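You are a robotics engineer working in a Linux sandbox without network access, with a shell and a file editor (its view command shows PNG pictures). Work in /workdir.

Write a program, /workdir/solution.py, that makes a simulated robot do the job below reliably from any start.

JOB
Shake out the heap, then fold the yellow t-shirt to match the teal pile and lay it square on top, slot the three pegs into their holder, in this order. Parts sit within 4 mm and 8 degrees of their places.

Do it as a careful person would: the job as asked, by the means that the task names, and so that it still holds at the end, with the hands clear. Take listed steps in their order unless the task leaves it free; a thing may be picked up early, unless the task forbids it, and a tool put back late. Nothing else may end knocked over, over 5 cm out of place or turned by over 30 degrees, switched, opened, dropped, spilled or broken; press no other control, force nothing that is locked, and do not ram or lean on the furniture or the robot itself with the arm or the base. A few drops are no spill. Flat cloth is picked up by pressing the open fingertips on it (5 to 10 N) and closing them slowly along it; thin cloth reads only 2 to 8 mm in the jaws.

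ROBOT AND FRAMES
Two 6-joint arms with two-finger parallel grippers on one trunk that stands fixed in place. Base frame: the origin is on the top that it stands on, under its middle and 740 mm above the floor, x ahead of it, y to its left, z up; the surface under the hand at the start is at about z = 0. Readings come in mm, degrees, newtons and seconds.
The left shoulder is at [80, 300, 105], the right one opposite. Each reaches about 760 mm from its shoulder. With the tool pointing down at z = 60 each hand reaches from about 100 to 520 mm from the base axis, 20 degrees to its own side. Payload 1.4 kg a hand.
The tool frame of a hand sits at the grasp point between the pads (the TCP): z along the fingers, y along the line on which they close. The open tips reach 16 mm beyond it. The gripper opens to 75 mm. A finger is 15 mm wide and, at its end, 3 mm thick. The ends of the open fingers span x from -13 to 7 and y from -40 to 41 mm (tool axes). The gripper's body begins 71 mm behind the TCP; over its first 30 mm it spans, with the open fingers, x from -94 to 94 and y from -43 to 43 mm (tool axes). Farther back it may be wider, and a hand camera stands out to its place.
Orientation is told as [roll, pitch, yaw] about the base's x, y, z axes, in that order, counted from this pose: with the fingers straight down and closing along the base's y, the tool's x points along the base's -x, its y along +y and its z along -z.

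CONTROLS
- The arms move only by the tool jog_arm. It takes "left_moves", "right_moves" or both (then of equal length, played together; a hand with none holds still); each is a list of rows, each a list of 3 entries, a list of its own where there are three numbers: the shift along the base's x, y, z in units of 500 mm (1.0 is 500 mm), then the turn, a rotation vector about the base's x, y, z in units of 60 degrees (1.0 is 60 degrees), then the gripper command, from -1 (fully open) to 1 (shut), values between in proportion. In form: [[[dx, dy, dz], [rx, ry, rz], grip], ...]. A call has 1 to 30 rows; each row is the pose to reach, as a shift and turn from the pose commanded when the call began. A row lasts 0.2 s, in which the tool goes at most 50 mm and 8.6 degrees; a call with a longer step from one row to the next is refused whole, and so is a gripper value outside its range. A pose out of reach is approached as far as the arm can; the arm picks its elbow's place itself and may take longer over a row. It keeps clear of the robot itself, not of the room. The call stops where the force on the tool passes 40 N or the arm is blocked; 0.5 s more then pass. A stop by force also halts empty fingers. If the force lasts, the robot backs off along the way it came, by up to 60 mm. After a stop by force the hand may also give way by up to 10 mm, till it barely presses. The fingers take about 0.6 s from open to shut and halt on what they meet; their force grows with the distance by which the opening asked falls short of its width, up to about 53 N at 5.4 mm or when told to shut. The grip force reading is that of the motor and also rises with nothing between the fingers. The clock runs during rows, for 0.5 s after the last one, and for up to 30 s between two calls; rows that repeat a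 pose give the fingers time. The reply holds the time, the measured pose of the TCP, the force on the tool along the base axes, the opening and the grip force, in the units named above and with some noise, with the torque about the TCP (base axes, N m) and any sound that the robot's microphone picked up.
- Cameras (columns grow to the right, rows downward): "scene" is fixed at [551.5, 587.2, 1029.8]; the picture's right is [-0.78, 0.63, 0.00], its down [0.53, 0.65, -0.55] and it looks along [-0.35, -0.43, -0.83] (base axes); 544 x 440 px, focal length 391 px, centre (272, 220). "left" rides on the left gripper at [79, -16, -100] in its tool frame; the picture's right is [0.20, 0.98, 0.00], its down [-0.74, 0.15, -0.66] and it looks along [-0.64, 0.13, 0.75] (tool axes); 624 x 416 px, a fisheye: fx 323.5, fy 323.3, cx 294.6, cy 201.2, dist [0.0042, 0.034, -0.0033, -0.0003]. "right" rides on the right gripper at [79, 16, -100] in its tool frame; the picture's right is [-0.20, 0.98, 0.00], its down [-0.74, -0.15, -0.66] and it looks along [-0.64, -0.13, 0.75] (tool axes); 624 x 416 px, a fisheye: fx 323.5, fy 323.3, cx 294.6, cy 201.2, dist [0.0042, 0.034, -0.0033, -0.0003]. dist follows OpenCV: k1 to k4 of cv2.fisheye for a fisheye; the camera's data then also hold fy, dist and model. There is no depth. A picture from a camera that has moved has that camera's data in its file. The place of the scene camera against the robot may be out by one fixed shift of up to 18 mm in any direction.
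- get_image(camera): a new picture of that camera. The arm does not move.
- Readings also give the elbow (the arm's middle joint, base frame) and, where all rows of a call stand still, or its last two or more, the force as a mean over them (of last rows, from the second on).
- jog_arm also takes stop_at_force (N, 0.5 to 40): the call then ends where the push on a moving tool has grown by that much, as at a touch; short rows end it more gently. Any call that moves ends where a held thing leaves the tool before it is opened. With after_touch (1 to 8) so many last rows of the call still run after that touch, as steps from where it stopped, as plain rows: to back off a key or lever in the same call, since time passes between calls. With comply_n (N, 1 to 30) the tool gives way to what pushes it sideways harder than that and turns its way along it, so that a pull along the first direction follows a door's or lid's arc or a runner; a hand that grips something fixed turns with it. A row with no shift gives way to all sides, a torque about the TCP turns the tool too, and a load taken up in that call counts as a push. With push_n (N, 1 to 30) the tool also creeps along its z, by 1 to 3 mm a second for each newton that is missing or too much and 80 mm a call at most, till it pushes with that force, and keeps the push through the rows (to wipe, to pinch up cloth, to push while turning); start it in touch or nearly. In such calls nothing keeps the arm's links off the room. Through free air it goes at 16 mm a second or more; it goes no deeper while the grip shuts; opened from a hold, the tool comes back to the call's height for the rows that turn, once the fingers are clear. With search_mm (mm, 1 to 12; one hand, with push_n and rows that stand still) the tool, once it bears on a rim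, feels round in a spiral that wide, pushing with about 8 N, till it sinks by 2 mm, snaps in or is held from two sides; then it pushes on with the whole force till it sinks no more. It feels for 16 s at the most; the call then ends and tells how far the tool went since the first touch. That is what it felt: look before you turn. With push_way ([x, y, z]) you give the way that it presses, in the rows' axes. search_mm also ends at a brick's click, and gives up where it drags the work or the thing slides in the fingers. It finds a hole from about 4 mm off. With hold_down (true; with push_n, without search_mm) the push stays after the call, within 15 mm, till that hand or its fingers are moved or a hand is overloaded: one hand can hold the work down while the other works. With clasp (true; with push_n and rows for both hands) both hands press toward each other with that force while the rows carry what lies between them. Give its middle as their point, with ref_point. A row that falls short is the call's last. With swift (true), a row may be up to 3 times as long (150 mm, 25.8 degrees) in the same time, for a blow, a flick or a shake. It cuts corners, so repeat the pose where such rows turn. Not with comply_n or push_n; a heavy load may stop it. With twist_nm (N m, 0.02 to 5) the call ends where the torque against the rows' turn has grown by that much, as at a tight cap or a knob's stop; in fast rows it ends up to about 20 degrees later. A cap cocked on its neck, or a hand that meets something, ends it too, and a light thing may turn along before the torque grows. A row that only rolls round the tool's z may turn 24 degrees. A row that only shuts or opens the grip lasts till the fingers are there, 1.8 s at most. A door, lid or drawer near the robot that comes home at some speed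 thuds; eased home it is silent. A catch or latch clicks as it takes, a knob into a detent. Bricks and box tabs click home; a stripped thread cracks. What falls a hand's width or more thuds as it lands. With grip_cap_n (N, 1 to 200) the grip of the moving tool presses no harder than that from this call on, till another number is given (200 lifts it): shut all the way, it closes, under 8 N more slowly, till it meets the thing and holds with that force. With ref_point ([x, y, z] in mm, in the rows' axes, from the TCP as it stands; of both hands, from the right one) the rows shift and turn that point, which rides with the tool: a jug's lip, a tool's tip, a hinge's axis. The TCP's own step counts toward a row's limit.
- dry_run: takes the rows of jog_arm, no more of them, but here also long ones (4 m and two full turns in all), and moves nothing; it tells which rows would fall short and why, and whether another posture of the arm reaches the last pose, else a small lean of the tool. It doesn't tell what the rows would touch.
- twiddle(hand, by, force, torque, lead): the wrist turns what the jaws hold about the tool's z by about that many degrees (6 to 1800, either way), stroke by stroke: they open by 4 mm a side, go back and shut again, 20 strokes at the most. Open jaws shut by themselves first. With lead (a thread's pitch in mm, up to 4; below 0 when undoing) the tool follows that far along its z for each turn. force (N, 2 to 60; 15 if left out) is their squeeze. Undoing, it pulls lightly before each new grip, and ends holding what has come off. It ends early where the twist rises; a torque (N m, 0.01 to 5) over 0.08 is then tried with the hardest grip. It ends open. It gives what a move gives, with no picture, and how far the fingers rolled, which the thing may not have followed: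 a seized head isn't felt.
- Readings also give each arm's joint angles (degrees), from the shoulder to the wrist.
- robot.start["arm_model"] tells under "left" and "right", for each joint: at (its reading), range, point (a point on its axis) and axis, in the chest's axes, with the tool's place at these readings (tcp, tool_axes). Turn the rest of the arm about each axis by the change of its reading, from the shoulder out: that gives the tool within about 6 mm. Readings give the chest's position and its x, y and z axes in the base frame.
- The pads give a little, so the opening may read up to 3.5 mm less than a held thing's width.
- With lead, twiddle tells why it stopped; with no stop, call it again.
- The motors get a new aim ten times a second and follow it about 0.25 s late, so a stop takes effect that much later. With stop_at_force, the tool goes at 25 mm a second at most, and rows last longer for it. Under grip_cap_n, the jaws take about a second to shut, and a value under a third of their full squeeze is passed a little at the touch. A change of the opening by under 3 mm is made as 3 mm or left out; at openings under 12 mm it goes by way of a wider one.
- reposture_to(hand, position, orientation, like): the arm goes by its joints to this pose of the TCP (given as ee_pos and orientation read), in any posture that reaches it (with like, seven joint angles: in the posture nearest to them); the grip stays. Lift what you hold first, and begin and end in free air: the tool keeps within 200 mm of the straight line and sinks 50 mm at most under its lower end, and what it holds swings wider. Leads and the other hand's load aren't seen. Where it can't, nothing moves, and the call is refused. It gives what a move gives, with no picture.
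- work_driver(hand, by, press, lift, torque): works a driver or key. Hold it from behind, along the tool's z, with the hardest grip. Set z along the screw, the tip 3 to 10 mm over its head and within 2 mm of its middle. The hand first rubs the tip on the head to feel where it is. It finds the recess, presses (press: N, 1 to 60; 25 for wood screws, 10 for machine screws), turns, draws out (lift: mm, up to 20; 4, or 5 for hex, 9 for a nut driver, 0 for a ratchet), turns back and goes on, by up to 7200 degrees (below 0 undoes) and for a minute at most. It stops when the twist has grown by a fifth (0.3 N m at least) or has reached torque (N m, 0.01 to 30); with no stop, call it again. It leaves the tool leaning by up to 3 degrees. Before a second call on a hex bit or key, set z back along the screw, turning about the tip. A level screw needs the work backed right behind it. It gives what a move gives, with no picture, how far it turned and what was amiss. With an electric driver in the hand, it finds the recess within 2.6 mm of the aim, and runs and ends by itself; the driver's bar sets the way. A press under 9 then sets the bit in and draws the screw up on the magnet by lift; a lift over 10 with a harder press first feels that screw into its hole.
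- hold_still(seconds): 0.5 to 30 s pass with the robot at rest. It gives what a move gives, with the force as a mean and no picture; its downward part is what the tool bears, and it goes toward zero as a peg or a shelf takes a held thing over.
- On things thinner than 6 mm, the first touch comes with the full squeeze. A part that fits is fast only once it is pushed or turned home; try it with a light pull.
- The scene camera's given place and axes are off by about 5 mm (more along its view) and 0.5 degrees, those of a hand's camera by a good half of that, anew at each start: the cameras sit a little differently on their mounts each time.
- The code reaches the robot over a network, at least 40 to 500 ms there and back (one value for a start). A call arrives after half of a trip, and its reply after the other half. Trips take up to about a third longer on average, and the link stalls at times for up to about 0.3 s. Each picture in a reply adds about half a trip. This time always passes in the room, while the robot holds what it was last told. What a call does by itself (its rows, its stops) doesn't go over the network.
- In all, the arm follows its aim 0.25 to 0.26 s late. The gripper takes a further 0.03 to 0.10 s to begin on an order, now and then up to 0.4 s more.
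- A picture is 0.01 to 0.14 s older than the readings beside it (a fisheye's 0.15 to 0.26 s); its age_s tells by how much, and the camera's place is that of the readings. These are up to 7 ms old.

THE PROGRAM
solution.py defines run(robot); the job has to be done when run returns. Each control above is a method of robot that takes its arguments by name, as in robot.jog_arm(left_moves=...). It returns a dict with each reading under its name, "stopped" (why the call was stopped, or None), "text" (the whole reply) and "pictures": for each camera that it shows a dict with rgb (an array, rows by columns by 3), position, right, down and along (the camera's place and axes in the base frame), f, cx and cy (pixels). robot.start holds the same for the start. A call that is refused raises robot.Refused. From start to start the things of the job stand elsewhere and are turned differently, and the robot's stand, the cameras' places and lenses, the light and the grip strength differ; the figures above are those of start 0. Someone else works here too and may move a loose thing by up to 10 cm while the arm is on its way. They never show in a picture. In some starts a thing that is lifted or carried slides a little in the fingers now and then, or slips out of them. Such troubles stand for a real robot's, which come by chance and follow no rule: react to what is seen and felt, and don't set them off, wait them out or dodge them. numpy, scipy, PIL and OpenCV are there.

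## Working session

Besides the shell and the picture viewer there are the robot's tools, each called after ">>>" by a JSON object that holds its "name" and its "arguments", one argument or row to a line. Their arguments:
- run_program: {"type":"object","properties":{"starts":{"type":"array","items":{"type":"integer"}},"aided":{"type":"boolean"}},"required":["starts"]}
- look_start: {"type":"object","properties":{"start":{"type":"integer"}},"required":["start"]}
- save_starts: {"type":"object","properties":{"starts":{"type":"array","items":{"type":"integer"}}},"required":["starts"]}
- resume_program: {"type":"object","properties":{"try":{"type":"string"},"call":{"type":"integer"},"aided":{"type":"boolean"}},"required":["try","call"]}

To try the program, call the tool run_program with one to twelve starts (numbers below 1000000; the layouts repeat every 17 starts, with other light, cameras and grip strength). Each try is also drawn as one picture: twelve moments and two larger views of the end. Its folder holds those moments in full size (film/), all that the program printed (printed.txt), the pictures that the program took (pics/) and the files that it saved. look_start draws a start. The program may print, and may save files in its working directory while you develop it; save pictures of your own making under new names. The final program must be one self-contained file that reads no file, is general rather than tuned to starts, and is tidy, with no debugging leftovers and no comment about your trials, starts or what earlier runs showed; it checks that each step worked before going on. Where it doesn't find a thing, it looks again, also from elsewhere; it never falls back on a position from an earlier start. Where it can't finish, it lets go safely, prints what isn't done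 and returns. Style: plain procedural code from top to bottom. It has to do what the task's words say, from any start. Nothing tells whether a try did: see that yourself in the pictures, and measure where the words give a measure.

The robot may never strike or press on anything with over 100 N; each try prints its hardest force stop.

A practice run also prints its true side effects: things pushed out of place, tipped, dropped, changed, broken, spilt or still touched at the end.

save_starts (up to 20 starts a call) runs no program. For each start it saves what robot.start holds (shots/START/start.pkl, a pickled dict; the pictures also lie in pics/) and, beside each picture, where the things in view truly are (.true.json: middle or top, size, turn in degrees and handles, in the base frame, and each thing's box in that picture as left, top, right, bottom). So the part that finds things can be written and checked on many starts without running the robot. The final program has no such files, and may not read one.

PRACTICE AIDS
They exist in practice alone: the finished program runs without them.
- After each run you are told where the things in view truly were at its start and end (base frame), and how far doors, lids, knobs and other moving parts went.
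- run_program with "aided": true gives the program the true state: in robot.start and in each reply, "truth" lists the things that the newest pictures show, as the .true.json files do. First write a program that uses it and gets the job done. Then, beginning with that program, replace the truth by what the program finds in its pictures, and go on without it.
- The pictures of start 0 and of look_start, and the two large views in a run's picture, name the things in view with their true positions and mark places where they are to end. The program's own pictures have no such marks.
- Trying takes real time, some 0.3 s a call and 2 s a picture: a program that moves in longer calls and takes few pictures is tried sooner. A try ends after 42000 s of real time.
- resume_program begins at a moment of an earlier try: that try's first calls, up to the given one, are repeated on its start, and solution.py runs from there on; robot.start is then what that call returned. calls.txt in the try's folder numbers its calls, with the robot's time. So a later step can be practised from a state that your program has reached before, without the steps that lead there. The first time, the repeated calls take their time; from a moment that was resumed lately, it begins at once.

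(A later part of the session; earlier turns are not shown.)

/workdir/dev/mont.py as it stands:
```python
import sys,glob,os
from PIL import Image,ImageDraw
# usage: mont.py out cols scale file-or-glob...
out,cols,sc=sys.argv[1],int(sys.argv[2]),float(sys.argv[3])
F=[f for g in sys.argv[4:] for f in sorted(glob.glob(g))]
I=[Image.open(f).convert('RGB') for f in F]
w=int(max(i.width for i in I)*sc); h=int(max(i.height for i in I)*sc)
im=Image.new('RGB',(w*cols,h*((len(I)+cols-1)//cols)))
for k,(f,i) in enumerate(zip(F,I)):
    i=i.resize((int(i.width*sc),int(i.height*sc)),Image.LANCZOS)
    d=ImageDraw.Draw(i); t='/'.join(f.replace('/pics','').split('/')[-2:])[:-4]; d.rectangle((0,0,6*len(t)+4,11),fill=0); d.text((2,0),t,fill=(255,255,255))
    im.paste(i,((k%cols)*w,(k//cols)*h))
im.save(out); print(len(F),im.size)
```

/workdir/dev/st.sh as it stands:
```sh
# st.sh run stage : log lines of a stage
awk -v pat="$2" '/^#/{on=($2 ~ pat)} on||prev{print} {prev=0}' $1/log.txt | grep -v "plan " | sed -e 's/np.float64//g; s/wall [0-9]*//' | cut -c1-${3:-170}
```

View /tmp/a.jpg

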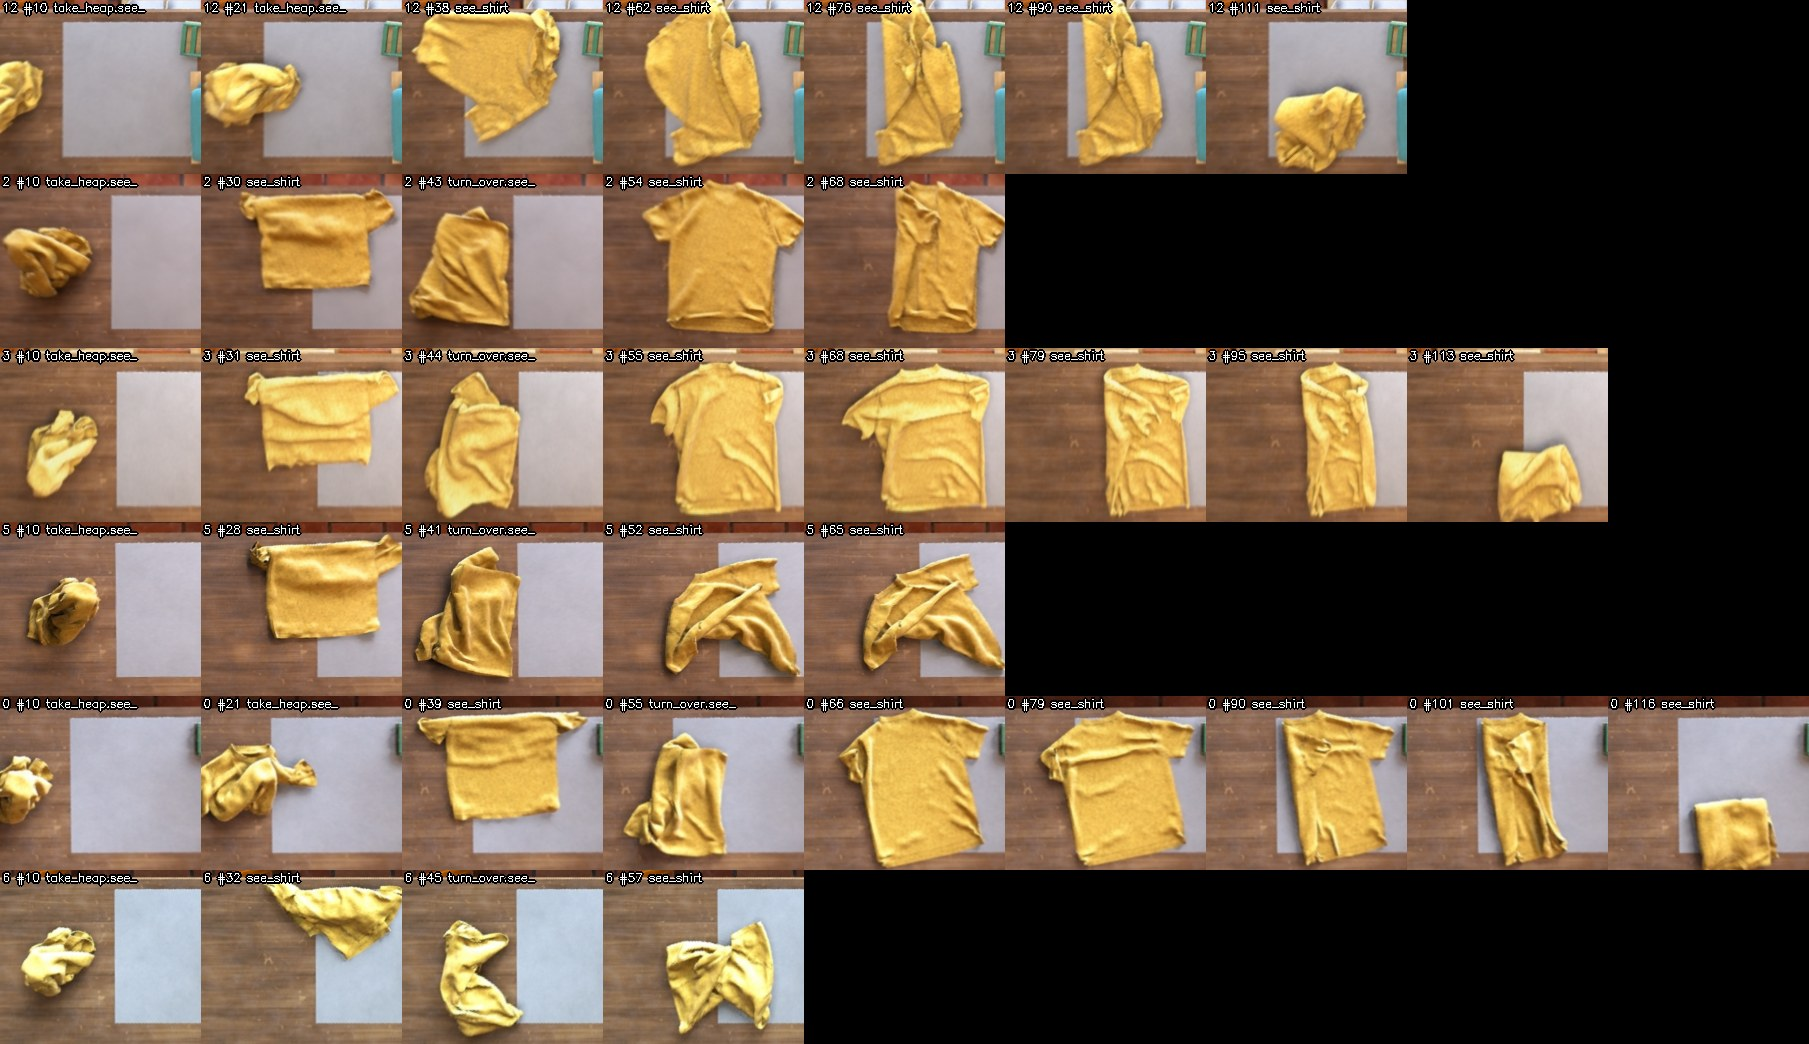

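View /tmp/b.jpg

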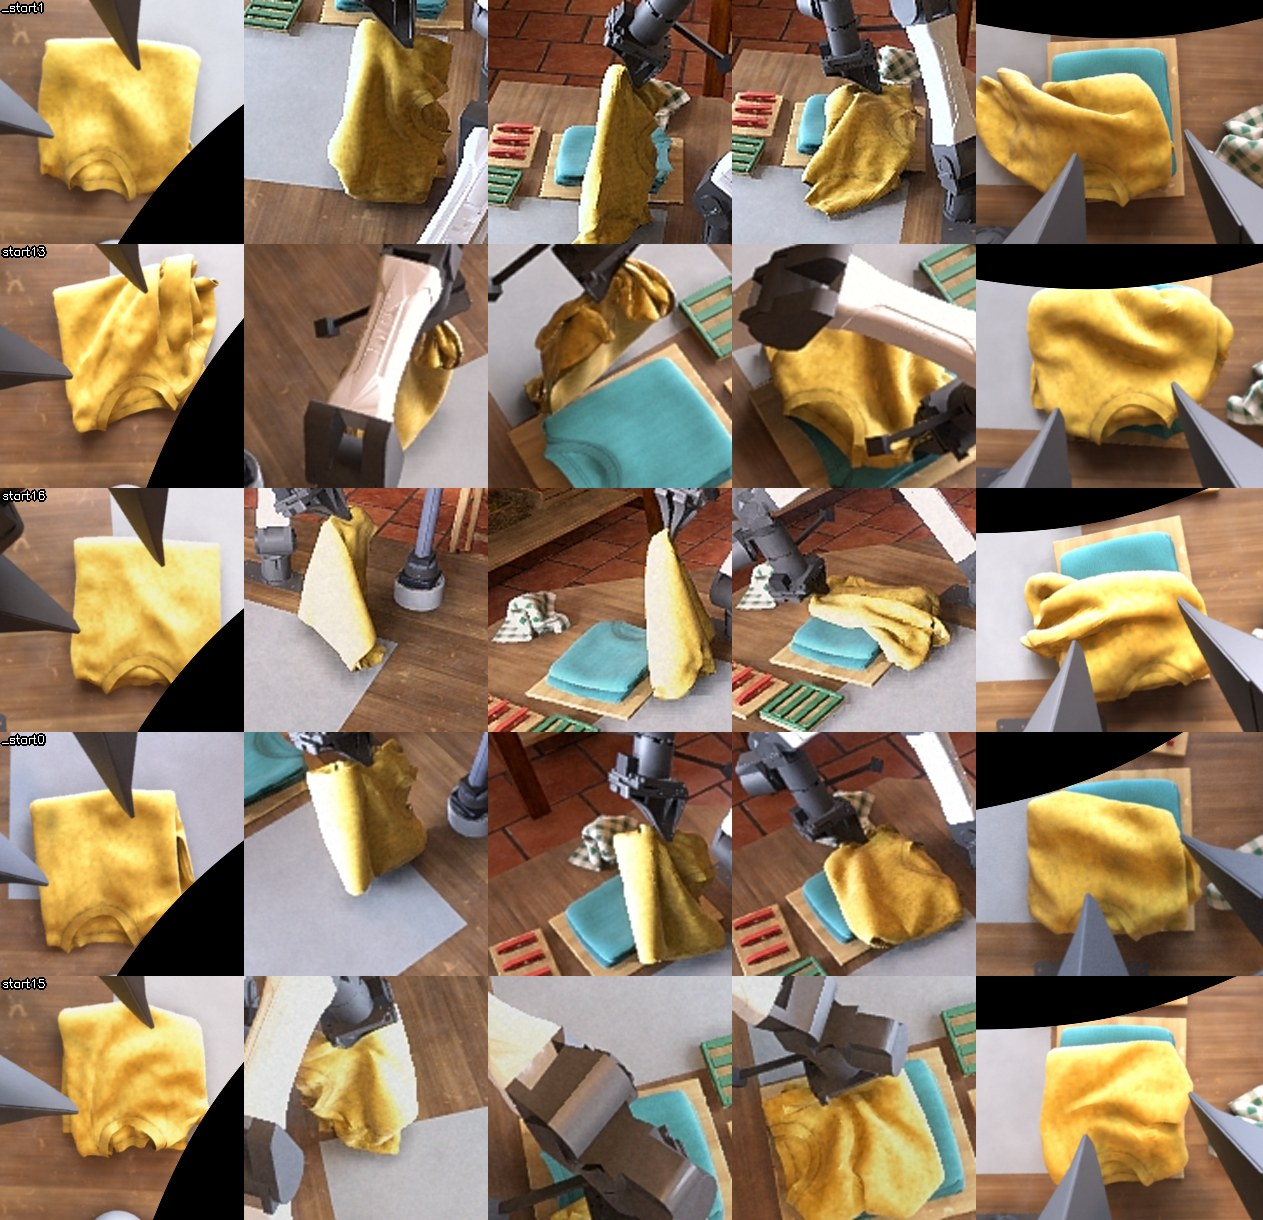

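View /tmp/c.jpg

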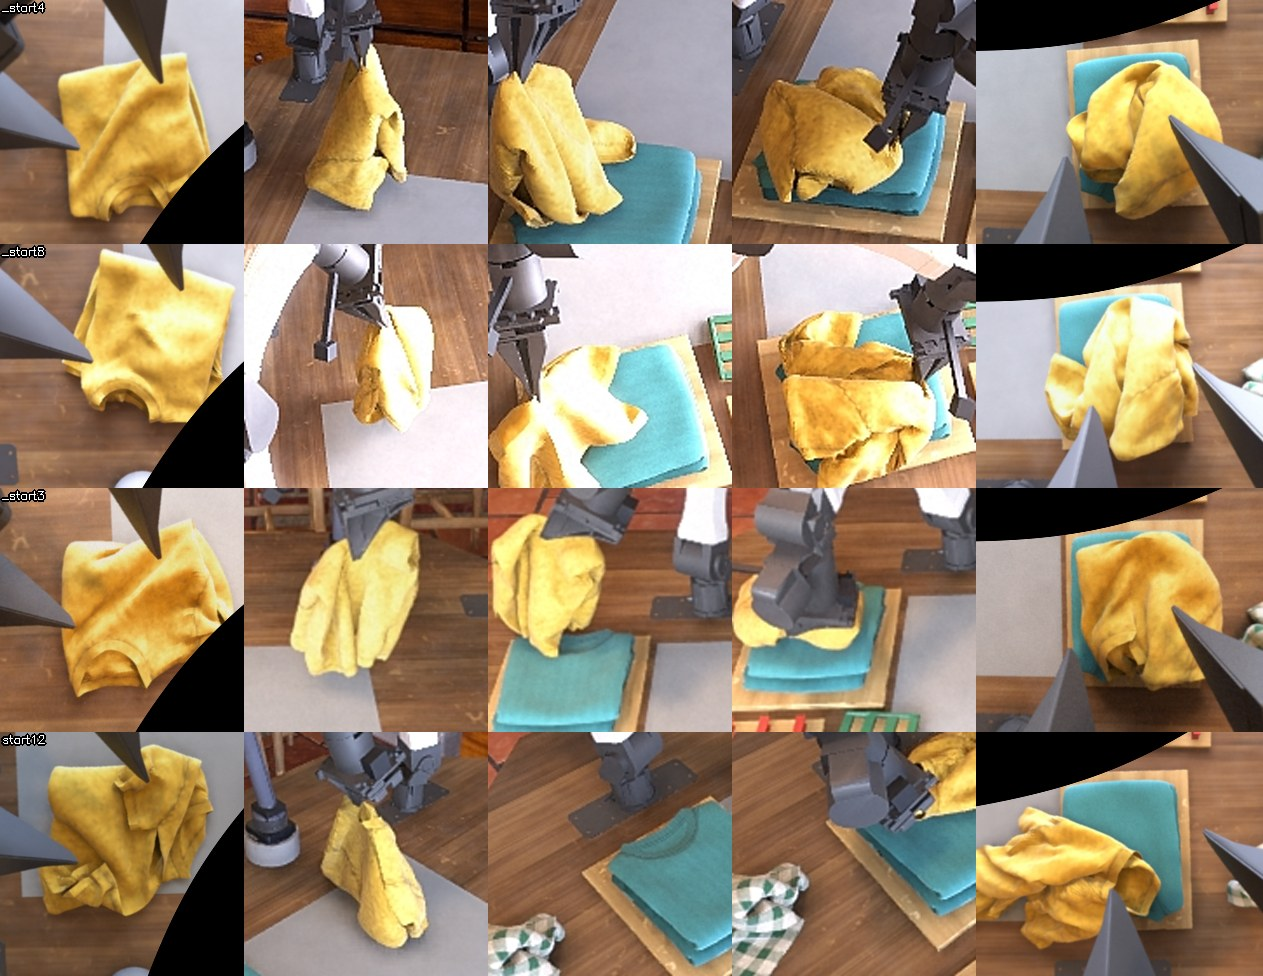

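```bash
cd /workdir; for i in 1 4 13 8 3 16; do echo "== $i"; sh dev/st.sh runs/016_start$i fold_in_half 150 | grep -v "fly \[" | sed 's/fold_in_half.//'; done; ls -la --time-style=full-iso runs/009_start1 runs/009_start2 runs/010_start1 runs/010_start2 runs/007_start1 runs/008_start2 | grep -E "calls.txt|runs/"
```

```text
== 1
#82 take.pinch t 157.5   
    left [552.4 112.6  76.7] err [-5. -3.  9.] [-16.8, -26.5, -18.9] F [0.7, -1.0, 0.6] w 42.9
    right [542.1 -87.   70.1] err [-6.  4.  2.] [16.1, -27.1, 23.3] F [-0.8, 0.0, 1.7] w 42.0
  refine left [570. 111.] [-9.8 10.9]
  refine right [560. -85.] [-14.    4.3]
#85 take.pinch t 160.3   
    left [567.1 116.5  11.4] err [ 4.  4. -4.] [-16.6, -26.1, -21.5] F [4.9, -1.3, 6.3] w 42.6
    right [545.3 -72.   13.1] err [-1. -0. -2.] [16.6, -26.1, 25.1] F [1.0, -0.5, 1.9] w 42.0
#86 take.pinch t 163.2   
    left [563.8  98.4   5.4] err [ 7. -0. -1.] [-16.8, -27.6, -21.7] F [1.6, 1.2, 7.6] w 2.3
    right [542.8 -51.3   4.7] err [ 8.  3. -3.] [16.6, -27.9, 25.6] F [4.4, -0.9, 8.7] w 2.9
  fold left radius 206 start [564.  98.   5.] nominal [553.  95.] goal [141.  83.  16.]
  fold right radius 190 start [543. -51.   5.] nominal [536. -54.] goal [157. -70.  16.]
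#87 fold.carry t 165.5  stopped in row 7 (right hand): the force on the tool passed its limit at 40 N (the readings are from after the st
    left [472.8  96.5 112. ] err [332.  13.  96.] [-13.0, -31.3, -39.9] F [-3.1, 1.5, -1.2] w 2.3
    right [458.2 -57.1 102.9] err [301.  13.  87.] [14.2, -30.9, 43.1] F [-3.8, -1.1, -0.9] w 2.9
#88 fold.carry t 169.9   
    left [141.9  82.   14.5] err [ 1. -1. -2.] [-4.8, -13.5, -146.5] F [0.5, 0.2, 0.7] w 2.0
    right [158.5 -68.9  17.3] err [2. 1. 1.] [26.4, -35.2, 121.6] F [0.0, -0.3, 6.2] w 2.3
#91 fold.let_go t 173.2   
    left [121.5 112.7  74.8] err [-1. -0. -0.] [-5.6, -13.0, -146.6] F [2.0, -1.8, 0.9] w 18.0
    right [ 142.2 -102.    79.3] err [ 1. -1. -1.] [26.3, -34.4, 120.2] F [0.8, -0.3, -2.2] w 18.3
== 4
#78 take.pinch t 116.8   
    left [551.1 100.7  65.8] err [-1.  3. -2.] [-16.7, -26.5, -21.6] F [-3.4, 0.8, -0.3] w 42.7
    right [ 555.4 -113.8   66.3] err [ 3.  3. -1.] [16.0, -26.1, 22.1] F [-7.0, -1.6, -2.1] w 41.9
  refine left [564.  92.] [-16.  -23.2]
  refine right [ 564. -112.] [-2. -9.]
#81 take.pinch t 118.6   
    left [540.1  70.2  66.7] err [ 2. -3. -1.] [-17.3, -26.1, -23.5] F [-4.2, 0.4, -0.5] w 42.7
    right [ 551.6 -125.4   64.9] err [-1. -1. -3.] [16.6, -25.7, 22.7] F [-0.1, 0.0, -0.5] w 41.9
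  refine left [549.  68.] [ 0. -3.]
  refine right [ 564. -120.] [-3. -3.]
#84 take.pinch t 120.2   
    left [542.1  59.1  18.1] err [-2. -0.  3.] [-16.9, -25.2, -23.1] F [-0.1, 0.9, 1.0] w 42.7
    right [ 560.  -116.2   17.3] err [ 1. -1.  2.] [16.9, -26.2, 22.7] F [3.4, -0.9, 2.9] w 41.9
#85 take.pinch t 122.8   
    left [ 5.377e+02  3.930e+01 -5.000e-01] err [  6.  -2. -13.] [-17.2, -26.7, -22.6] F [1.4, 1.6, 7.1] w 3.4
    right [556.1 -97.5  11.9] err [6. 1. 0.] [17.1, -28.0, 22.2] F [0.8, -3.1, 9.0] w 2.2
  fold left radius 199 start [538.  39.  -1.] nominal [534.  42.] goal [137.  45.  16.]
  fold right radius 199 start [556. -98.  12.] nominal [549. -97.] goal [ 152. -100.   16.]
#86 fold.carry t 127.9   
    left [131.2  45.6   9.8] err [-5.  1. -6.] [6.7, -16.6, -147.8] F [0.9, 0.3, 2.7] w 3.4
    right [ 145.6 -101.2   10.7] err [-6. -1. -5.] [11.7, -30.2, 145.5] F [-1.3, -0.9, 1.9] w 1.9
#89 fold.let_go t 130.3   
    left [113.6  78.1  68.5] err [ 1.  1. -2.] [2.0, -15.7, -146.2] F [1.4, 0.0, -1.5] w 19.4
    right [ 129.7 -131.5   69.4] err [ 2.  1. -3.] [12.9, -30.0, 146.2] F [0.6, 0.9, -0.8] w 17.9
== 13
#75 take.pinch t 140.1   
    left [566.2  99.6  72.6] err [-1.  1.  4.] [-17.2, -29.7, -18.0] F [0.9, 0.7, 0.8] w 42.3
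    right [559.5 -71.2  71.2] err [3. 2. 3.] [16.8, -29.8, 23.3] F [-6.5, -2.1, -1.9] w 42.0
  refine left [580.  94.] [ 4.2 -8.8]
  refine right [569. -67.] [27.8  9.3]
#78 take.pinch t 142.2   
    left [568.6  92.9  66. ] err [ 1.  1. -2.] [-17.2, -29.4, -18.6] F [0.3, -0.4, 1.4] w 42.3
    right [567.7 -73.4  64. ] err [-3. -2. -5.] [17.2, -32.0, 22.1] F [6.2, 2.1, 1.8] w 42.0
  refine left [581.  87.] [ 2.2 -3.8]
  refine right [585. -65.] [18.8 10.2]
#81 take.pinch t 144.5   
    left [577.1  77.2  15.1] err [-1. -0. -1.] [-17.3, -29.4, -18.4] F [2.5, -1.0, 1.1] w 42.3
    right [590.2 -53.9  23.2] err [0. 0. 6.] [18.4, -35.0, 20.7] F [0.9, -0.3, 0.8] w 42.0
#82 take.pinch t 147.3   
    left [577.   56.9   8.2] err [ 9. -2. -2.] [-17.4, -31.6, -17.9] F [-0.5, 1.9, 7.4] w 3.2
    right [593.2 -33.1  17. ] err [14.  3. -1.] [18.9, -39.0, 20.2] F [3.2, -1.5, 9.0] w 2.4
  fold left radius 207 start [577.  57.   8.] nominal [569.  59.] goal [155.  46.  16.]
  fold right radius 189 start [593. -33.  17.] nominal [579. -36.] goal [201. -54.  16.]
#83 fold.carry t 152.5  stopped in row 20 (right hand): the force on the tool passed its limit at 44 N (the readings are from after the s
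    left [153.4  45.   14.8] err [-2. -1. -1.] [9.1, -19.4, -146.3] F [-0.1, 0.2, 6.3] w 3.1
    right [192.4 -52.4  16.6] err [-9.  2.  1.] [-14.9, -24.5, 150.5] F [-2.8, -4.7, 14.6] w 2.4
#84 fold.carry t 153.6   
    left [154.   45.4  15.7] err [-1. -1. -0.] [7.8, -20.0, -148.3] F [-2.6, 2.0, 2.7] w 3.1
    right [195.5 -54.4  17.2] err [-5. -0.  1.] [-14.0, -29.0, 153.6] F [-2.6, -2.6, 12.3] w 2.2
#87 fold.let_go t 156.5   
    left [134.7  76.6  76.3] err [ 0.  0. -0.] [5.1, -18.9, -148.4] F [1.0, -0.1, -1.2] w 19.0
    right [180.8 -90.6  71.9] err [ 2. -4. -7.] [-9.3, -27.5, 153.1] F [-0.7, 1.3, -1.1] w 18.2
== 8
#86 take.pinch t 127.8   
    left [568.9  25.6  70.4] err [1. 0. 1.] [-18.0, -34.8, -20.6] F [3.1, -2.3, 0.7] w 42.5
    right [ 550.3 -128.3   76. ] err [4. 0. 8.] [17.1, -24.9, 20.3] F [-5.5, -1.2, -2.7] w 42.8
  refine left [583.  19.] [ 37.5 -19.4]
  refine right [ 557. -123.] [-1.8 11.8]
#89 take.pinch t 129.3   
    left [590.1  15.6  71.1] err [-1.  0. -1.] [-24.3, -39.9, -16.9] F [-2.1, 0.7, 0.6] w 42.5
    right [ 541.5 -118.9   64.7] err [-1. -1. -3.] [17.3, -26.3, 21.2] F [5.5, 1.5, 1.1] w 42.8
  refine left [607.   7.] [ 20.6 -10.1]
  refine right [ 554. -113.] [1.1 3.8]
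#92 take.pinch t 131.0   
    left [611.6  -5.9  19.1] err [-2. -2. -1.] [-25.9, -41.0, -11.6] F [7.9, -3.1, -0.5] w 42.5
    right [ 549.2 -102.6   17.4] err [-1. -0.  1.] [17.8, -28.0, 21.1] F [0.4, -0.8, 1.3] w 42.8
#93 take.pinch t 133.6   
    left [615.7 -26.4   5.6] err [14. -3. -7.] [-26.7, -44.7, -10.4] F [5.7, -0.4, 3.6] w 2.5
    right [548.  -81.6   4.9] err [ 9.  3. -7.] [18.3, -30.4, 21.2] F [2.8, -1.2, 8.3] w 3.2
  fold left radius 207 start [616. -26.   6.] nominal [603. -22.] goal [190.  -7.  16.]
  fold right radius 185 start [548. -82.   5.] nominal [540. -85.] goal [170. -77.  16.]
#94 fold.carry t 138.6   
    left [176.8  -4.3  12. ] err [-14.   3.  -4.] [16.6, -16.6, -148.3] F [-1.6, 5.3, 27.8] w 2.2
    right [161.1 -74.9  12. ] err [-9.  2. -4.] [8.9, -44.6, 130.4] F [0.8, -2.6, 9.5] w 2.9
#97 fold.let_go t 140.8   
    left [159.7  27.3  63.4] err [  0.  -0. -11.] [17.9, -16.4, -149.2] F [0.2, -1.0, -1.5] w 18.4
    right [ 142.7 -110.6   68.1] err [ 1. -5. -5.] [13.4, -42.5, 129.9] F [0.3, 0.8, -1.4] w 19.1
== 3
#100 take.pinch t 164.1   
    left [543.6  93.4  66.4] err [-0.  2. -1.] [-16.9, -25.3, -22.6] F [-3.7, 0.5, 0.7] w 42.6
    right [ 525.6 -110.7   67.7] err [-0.  2.  1.] [15.8, -20.7, 23.7] F [-0.2, 0.4, 0.8] w 42.8
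  refine left [555.  86.] [ -8. -23.]
  refine right [ 535. -108.] [13.  3.]
#103 take.pinch t 166.0   
    left [533.6  68.3  65.1] err [-0. -1. -2.] [-16.5, -24.9, -23.1] F [-0.3, 0.2, -0.8] w 42.6
    right [ 531.9 -113.3   65.9] err [-1. -1. -1.] [16.2, -21.9, 23.8] F [-4.7, -0.5, -0.7] w 42.8
  refine left [545.  64.] [1. 2.]
  refine right [ 542. -108.] [6. 3.]
#106 take.pinch t 168.1   
    left [542.5  58.8  19.7] err [ 0. -1.  5.] [-16.2, -25.1, -23.1] F [1.4, 0.4, 2.0] w 42.6
    right [ 542.3 -100.6   16.6] err [1. 0. 2.] [16.3, -23.2, 23.6] F [-0.3, 0.4, 1.7] w 43.0
#107 take.pinch t 170.8   
    left [541.3  38.9   8.7] err [ 9. -2. -6.] [-16.3, -27.4, -22.7] F [-1.6, 4.2, 8.0] w 3.6
    right [538.  -82.2  11.6] err [6. 0. 0.] [16.1, -24.5, 23.5] F [-2.8, -2.9, 6.2] w 2.4
  fold left radius 188 start [541.  39.   9.] nominal [532.  42.] goal [155.  45.  16.]
  fold right radius 168 start [538. -82.  12.] nominal [532. -83.] goal [195. -86.  16.]
#108 fold.carry t 175.7   
    left [149.8  45.3  10.4] err [-6.  0. -6.] [8.4, -16.1, -147.1] F [-1.4, 3.2, 8.8] w 3.6
    right [189.4 -85.7  13. ] err [-6. -0. -3.] [-2.4, -22.0, 147.4] F [-0.3, -2.2, 13.9] w 2.2
#111 fold.let_go t 178.3   
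    left [129.7  78.5  65.7] err [-2.  2. -6.] [4.3, -15.4, -146.0] F [0.6, -0.1, -2.2] w 19.6
    right [ 171.6 -117.6   69.5] err [ 0. -0. -4.] [0.3, -21.5, 146.9] F [0.4, 0.2, -1.9] w 18.4
== 16
#93 take.pinch t 135.7   
    left [550.1  79.9  68.5] err [1. 4. 1.] [-16.3, -27.9, -23.4] F [-3.0, 1.2, 0.2] w 42.4
    right [ 540.8 -121.6   66. ] err [-4. -2. -1.] [15.8, -23.6, 21.3] F [1.6, 0.6, 1.0] w 42.7
  refine left [561.  70.] [  8.5 -16.1]
  refine right [ 555. -116.] [-2.9  2.7]
#96 take.pinch t 137.5   
    left [556.9  50.1  18. ] err [-2. -1.  2.] [-17.2, -29.4, -23.3] F [1.6, -0.5, 2.5] w 42.4
    right [ 551.3 -102.8   16.4] err [2. 3. 2.] [16.3, -23.6, 21.6] F [0.4, -0.6, 1.5] w 42.7
#97 take.pinch t 140.1   
    left [554.6  31.6  13.1] err [ 8. -1.  1.] [-17.3, -31.2, -22.9] F [3.4, 0.7, 9.6] w 3.0
    right [548.  -81.7   7.3] err [ 6.  3. -4.] [17.1, -25.2, 20.9] F [-1.2, -3.0, 6.7] w 3.0
  fold left radius 198 start [555.  32.  13.] nominal [548.  34.] goal [153.  50.  16.]
  fold right radius 198 start [548. -82.   7.] nominal [540. -88.] goal [144. -78.  16.]
#98 fold.carry t 145.3   
    left [147.2  51.2  11.6] err [-5.  1. -4.] [6.2, -16.2, -152.9] F [-2.0, 3.5, 21.0] w 3.0
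    right [138.4 -77.8  12.6] err [-5. -0. -3.] [11.5, -35.2, 135.2] F [1.1, -1.3, 13.4] w 3.0
#101 fold.let_go t 147.7   
    left [130.   83.7  66. ] err [-0.  0. -6.] [2.4, -14.8, -152.3] F [-0.2, -0.1, -2.3] w 18.9
    right [ 119.4 -109.6   68.4] err [ 0. -1. -6.] [13.0, -35.1, 135.2] F [0.9, -0.8, -0.3] w 18.9
runs/007_start1:
-rw-r--r--   1 agent agent      34 1970-01-01 00:00:00.000000000 +0000 calls.txt
runs/008_start2:
-rw-r--r--   1 agent agent      34 1970-01-01 00:00:00.000000000 +0000 calls.txt
runs/009_start1:
-rw-r--r--   1 agent agent     18 1970-01-01 00:00:00.000000000 +0000 calls.txt
runs/009_start2:
-rw-r--r--   1 agent agent     18 1970-01-01 00:00:00.000000000 +0000 calls.txt
runs/010_start1:
-rw-r--r--   1 agent agent     120 1970-01-01 00:00:00.000000000 +0000 calls.txt
runs/010_start2:
-rw-r--r--   1 agent agent     120 1970-01-01 00:00:00.000000000 +0000 calls.txt
```

```bash
cd /workdir; python3 dev/mont.py /tmp/a.jpg 5 0.55 'runs/016_start4/v07[4-9]*' 'runs/016_start4/v08[0-9]*fold*' 'runs/016_start13/v07[1-9]*' 'runs/016_start13/v08[0-8]*fold*'
```

```text
14 (1715, 684)
```

View /tmp/a.jpg

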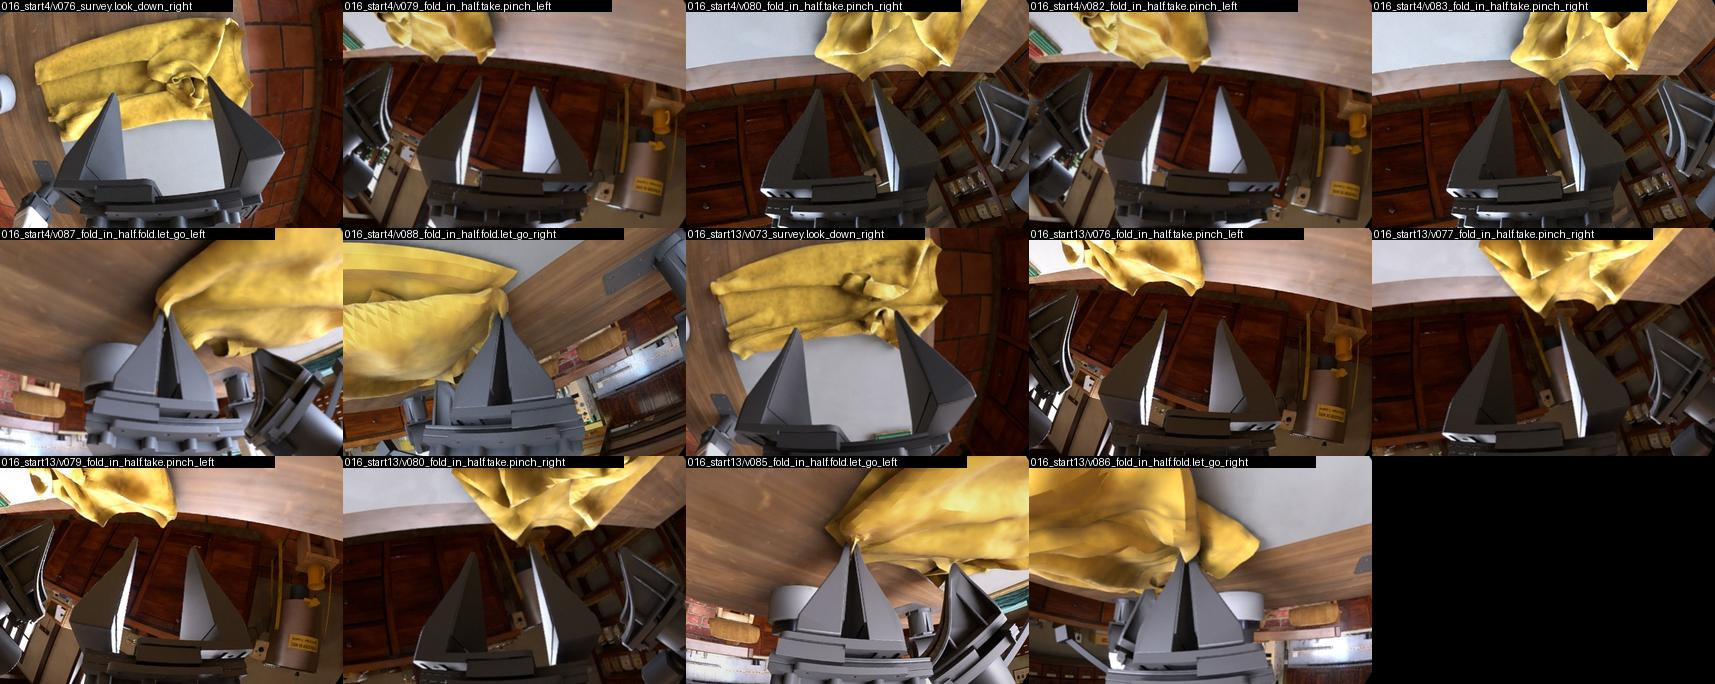

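```bash
cd /workdir; f(){ echo "== $1 $2"; sh dev/st.sh runs/016_start$1 "$2" 140 | grep -v -E "fly \[|TRUTH|^#.*(park|look_down)" | sed -E 's/ F \[.*\] w/ w/' ; }; f 6 "take_heap|shake" | head -60; f 5 "turn_over|lay_by" | tail -42;  f 2 fold_side | tail -36
```

```text
== 6 take_heap|shake
    left [149.5 534.5 149.7] err [ 4. -0. -0.] [0.0, -11.9, 69.5] w 75.0
    right [ 144.1 -535.9  146.4] err [-1. -1. -4.] [0.2, -11.5, -70.4] w 75.0
    left [349.6 210.2 219.3] err [0. 4. 0.] [-6.3, 26.0, 105.2] w 75.0
    left [349.3 210.2 219.2] err [-0. -0. -0.] [-6.2, 26.0, 105.2] w 75.0
#14 take_heap.take.pinch t 18.2   
    left [287.4 286.3  58.2] err [ 2. -5.  1.] [-6.1, 0.2, 21.0] w 40.0
    right [353.8  92.7  64.9] err [-0.  0.  5.] [6.6, -11.6, 19.2] w 40.0
  refine left [284. 295.] [-2.1 -4.5]
  refine right [360.  91.] [ 25.3 -25.3]
#17 take_heap.take.pinch t 20.4   
    left [282.6 286.7  56.1] err [-1.  0. -1.] [-6.0, 0.3, 20.8] w 40.0
    right [380.3  66.9  60.6] err [ 1. -0.  0.] [5.8, -11.1, 18.2] w 40.0
  refine left [282. 290.] [-0.1  0.4]
  refine right [386.  65.] [-1.3  4.9]
#20 take_heap.take.pinch t 23.1   
    left [284.1 285.7   5.8] err [-0.  2.  1.] [-5.9, -0.1, 20.3] w 40.0
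    right [382.   75.7   8.8] err [-0. -1.  0.] [6.2, -11.7, 19.1] w 40.0
#21 take_heap.take.pinch t 25.8   
    left [287.4 269.5  -0.9] err [-4.  3. -5.] [-4.9, 0.1, 20.0] w 1.8
    right [377.6  92.7   5.6] err [ 3. -2. -1.] [5.9, -12.4, 19.8] w 4.5
#22 shake_and_lay.carry.go t 29.2   
    left [380.5 157.2 426.3] err [ 0. -3. -4.] [-17.5, -62.1, 10.0] w 1.6
    right [ 373.8 -153.5  416.9] err [ -6.   6. -13.] [9.8, -62.2, -3.6] w 2.0
#23 shake_and_lay.carry.go t 30.4   
    left [383.2 190.4 431.2] err [ 3. -0.  1.] [-8.5, -63.6, 4.4] w 1.7
    right [ 381.6 -191.5  430.9] err [ 2. -1.  1.] [7.3, -63.5, -4.5] w 2.0
span 381.928194246731 tension 1.2000316006409253 excess 0
#24 shake_and_lay.carry.go t 31.4   
    left [380.8 215.  430.5] err [ 1. -1.  1.] [-5.2, -62.2, 1.9] w 1.7
    right [ 381.  -215.7  432.5] err [1. 0. 3.] [7.0, -62.2, -3.5] w 2.0
span 430.66593935184756 tension 1.0845865861878279 excess 0.6311274474417132
#25 shake_and_lay.carry.go t 32.5   
    left [380.1 236.1 430.2] err [ 0. -4.  0.] [-6.0, -61.5, 2.0] w 1.7
    right [ 379.9 -234.7  431.6] err [-0.  6.  2.] [2.3, -62.1, -0.1] w 2.0
span 470.75344692837484 tension 3.498052792181261 excess 5.58737365917807
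#26 shake_and_lay.carry.go t 33.6   
    left [380.2 243.8 429.7] err [ 0. -5. -0.] [-7.4, -61.2, 3.0] w 1.7
    right [ 380.5 -245.3  432.3] err [0. 4. 2.] [4.9, -61.6, -1.3] w 2.0
span 489.13643547917513 tension 4.808829588367406 excess 10.019155919590503
#27 shake_and_lay t 35.4   
    left [381.  232.2 432.6] err [1. 1. 3.] [-1.6, -61.8, 0.0] w 1.7
    right [ 382.3 -238.9  428.7] err [ 2. -7. -1.] [0.0, -62.0, 1.3] w 2.0
#28 shake_and_lay.carry.go t 37.2   
    left [219.9 234.1 361.5] err [-2.  3.  2.] [-13.8, -54.5, 1.8] w 1.6
    right [ 221.6 -227.7  362.1] err [-0.  4.  2.] [16.3, -53.4, -3.9] w 2.0
#29 shake_and_lay.carry.go t 40.8   
    left [548.6 231.2  14.9] err [ 1. -0. -1.] [-0.3, -10.8, 0.2] w 1.6
    right [ 543.8 -231.9   13.3] err [-4. -0. -3.] [-1.6, -10.6, -0.5] w 2.0
#30 shake_and_lay.let_go.go t 43.1   
    left [556.6 266.9  70. ] err [ 0.  7. -5.] [1.5, -17.7, 0.3] w 25.6
    right [ 555.5 -268.7   72. ] err [ 4. -8. -2.] [-3.3, -17.2, 0.4] w 25.9
#35 turn_over.take_hem.take t 52.1   
    left [280.5 122.5   4.5] err [ 2. -1. -0.] [6.4, -0.2, -89.8] w 37.8
    right [ 304.9 -139.9    5.7] err [ 0. -2.  1.] [6.1, 0.2, -70.1] w 38.5
#36 turn_over.take_hem.take t 54.7   
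    left [296.5 126.8   2.7] err [-3.  4.  0.] [6.2, 0.9, -89.8] w 2.2
    right [ 319.  -132.2    1.5] err [-4.  1. -2.] [5.1, 1.0, -70.0] w 2.5
  scene shift [-4.5  8.5]
#37 turn_over.carry.go t 62.0   
    left [183.5  83.5  56.6] err [ 3. 38. 45.] [6.6, -1.9, -5.8] w 2.2
    right [446.4  84.8  60.5] err [ 6. 40. 49.] [40.4, -1.6, 5.0] w 2.2
#38 turn_over.carry.go t 63.1   
    left [182.5  42.8  11.6] err [ 2. -2. -0.] [10.5, -1.0, -5.7] w 2.2
    right [446.6  48.2  10.7] err [ 7.  3. -1.] [26.4, -4.8, 11.5] w 2.2
#39 turn_over.let_go.go t 65.3   
    left [177.6   8.1  66.1] err [ 2. -1. -7.] [9.2, -1.4, -5.7] w 18.4
    right [452.    8.8  70.6] err [-1. -6. -4.] [28.3, -10.6, 8.4] w 18.4
    left [ -0.7 671.5 154.1] err [ 5. -3.  4.] [-0.1, -12.2, 100.4] w 18.4
    right [ 146.  -535.2  150.1] err [ 0. -0.  0.] [0.6, -12.4, -70.4] w 18.4
#42 turn_over.take_hem.take t 72.4   
    left [495.2  97.1  65.8] err [-5.  1.  3.] [5.7, -20.7, -4.0] w 38.2
    right [182.   48.8  52.3] err [-3.  1. -5.] [6.2, 0.5, 0.6] w 38.2
  refine left [511.  93.] [21. -5.]
  refine right [186.  45.] [3. 5.]
#45 turn_over.take_hem.take t 74.5   
    left [530.3  94.   12.7] err [-1.  0.  1.] [6.0, -26.9, -4.5] w 38.2
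    right [190.3  55.   10.5] err [ 2. -0.  5.] [6.1, 0.5, -1.3] w 38.2
#46 turn_over.take_hem.take t 77.2   
    left [537.8 109.3  11.9] err [ 7. -4.  1.] [5.5, -28.8, -4.2] w 2.2
    right [187.   69.3   6.5] err [-4. -5. -2.] [5.5, 1.3, -1.0] w 2.5
  scene shift [7.5 8.5]
#47 turn_over.carry.go t 84.1   
    left [435.5 220.9 412.8] err [-4.  4. -7.] [-51.2, 10.1, 84.7] w 2.2
    right [ 443.  -131.5  412.6] err [ 3.  5. -7.] [-59.2, -5.5, 96.8] w 2.5
#48 lay_by_hem.carry.go t 86.0   
    left [600.3 180.  425.4] err [ 0.  1. -5.] [-69.6, 10.7, 90.0] w 2.2
    right [ 602.9 -181.5  428.8] err [ 3. -3. -1.] [-74.7, 8.2, 92.5] w 2.5
#49 lay_by_hem.carry.go t 90.5   
    left [188.3 175.9  11.4] err [ 2. -3.  1.] [32.9, -0.6, 82.1] w 2.2
    right [ 186.1 -173.3   13.7] err [0. 5. 4.] [23.6, 1.4, 85.2] w 2.5
#50 lay_by_hem.let_go.go t 92.6   
    left [151.5 182.7  78.6] err [-4.  0.  3.] [23.1, 3.9, 67.4] w 18.0
    right [ 150.8 -183.3   76.5] err [-2. -4. -0.] [24.0, 1.2, 85.3] w 18.4
    right [150.5  56.8  66.2] err [ -5. -11. -13.] [22.1, 1.2, -34.7] w 17.7
#69 fold_side.take.pinch t 138.5   
    right [ 475.8 -258.2   53.1] err [-2. -6. -4.] [6.1, 0.2, -1.2] w 34.7
    left [ 138.7 -140.6   68.3] err [-2.  3.  3.] [5.7, -33.4, -53.3] w 38.3
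  refine right [ 478. -253.] [2.7 1.8]
  refine left [ 152. -162.] [-6.7  6.6]
#72 fold_side.take.pinch t 141.2   
    right [ 481.5 -245.7    7.6] err [1. 1. 3.] [6.1, 0.1, -1.0] w 34.7
    left [ 149.  -151.4   13.2] err [ 2. -2.  1.] [2.4, -31.5, -44.3] w 38.3
#73 fold_side.take.pinch t 144.1   
    right [ 478.6 -232.1    1. ] err [-3. -4. -5.] [5.4, 0.5, -0.9] w 2.2
    left [ 161.4 -148.1    8.7] err [ -0. -11.  -4.] [0.0, -33.5, -42.7] w 0.0
MISS ['left']
#74 fold_side.take.let_go t 146.3   
    left [ 147.1 -159.    59.4] err [ 1. 10. -9.] [-3.0, -34.2, -42.1] w 16.0
#75 fold_side.take.pinch t 147.9   
    left [ 135.6 -134.1   67.5] err [-1. -2.  3.] [5.4, -28.7, -58.1] w 45.0
  refine left [ 145. -155.] [-1.7 -6.5]
#77 fold_side.take.pinch t 150.0   
    left [ 143.6 -145.6   12.9] err [-1.  4.  0.] [4.8, -29.8, -56.9] w 45.0
#78 fold_side.take.pinch t 152.8   
    left [ 162.  -141.9    8.4] err [ 0. -9. -3.] [3.7, -31.6, -56.2] w 0.0
MISS ['left']
#79 fold_side.take.let_go t 155.0   
    left [ 149.1 -154.5   61.1] err [ 2.  8. -8.] [4.4, -30.9, -57.3] w 16.0
#80 fold_side.take.pinch t 156.4   
    left [ 133.4 -137.4   65.1] err [-3. -2.  0.] [3.6, -30.0, -55.9] w 52.0
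  refine left [ 144. -162.] [ 7.7 -2.7]
#82 fold_side.take.pinch t 158.4   
    left [ 152.8 -146.7   15.6] err [-1.  2.  2.] [5.7, -33.7, -54.9] w 52.0
#83 fold_side.take.pinch t 161.2   
    left [ 174.9 -138.6    9.1] err [ 2. -8. -4.] [4.8, -35.3, -54.1] w 0.0
MISS ['left']
#84 fold_side.take.let_go t 163.5   
    left [ 159.2 -150.4   62.5] err [-0.  9. -7.] [5.9, -34.2, -55.1] w 16.0
STOPPED the fingers do not get hold of the cloth
```

```bash
cd /workdir; python3 dev/mont.py /tmp/a.jpg 5 0.55 'runs/016_start6/v0[12]*take_heap*[tf]t.jpg' 'runs/016_start12/v0[123]*take_heap*[tf]t.jpg' 'runs/016_start5/v04*turn_over*[tf]t.jpg' 'runs/016_start2/v07*fold_side*'; ls runs/016_start6/film | head -20; cat runs/016_start6/calls.txt | head -8
```

```text
11 (1715, 684)
00_0s.png
01_7s.png
02_18s.png
03_37s.png
04_46s.png
05_59s.png
06_74s.png
07_80s.png
08_98s.png
09_114s.png
10_128s.png
11_129s.png
1 2.1 s jog_arm
2 2.4 s get_image
3 4.6 s jog_arm
4 5.6 s jog_arm
5 5.8 s get_image
6 7.4 s jog_arm
7 8.4 s jog_arm
8 8.7 s get_image
```

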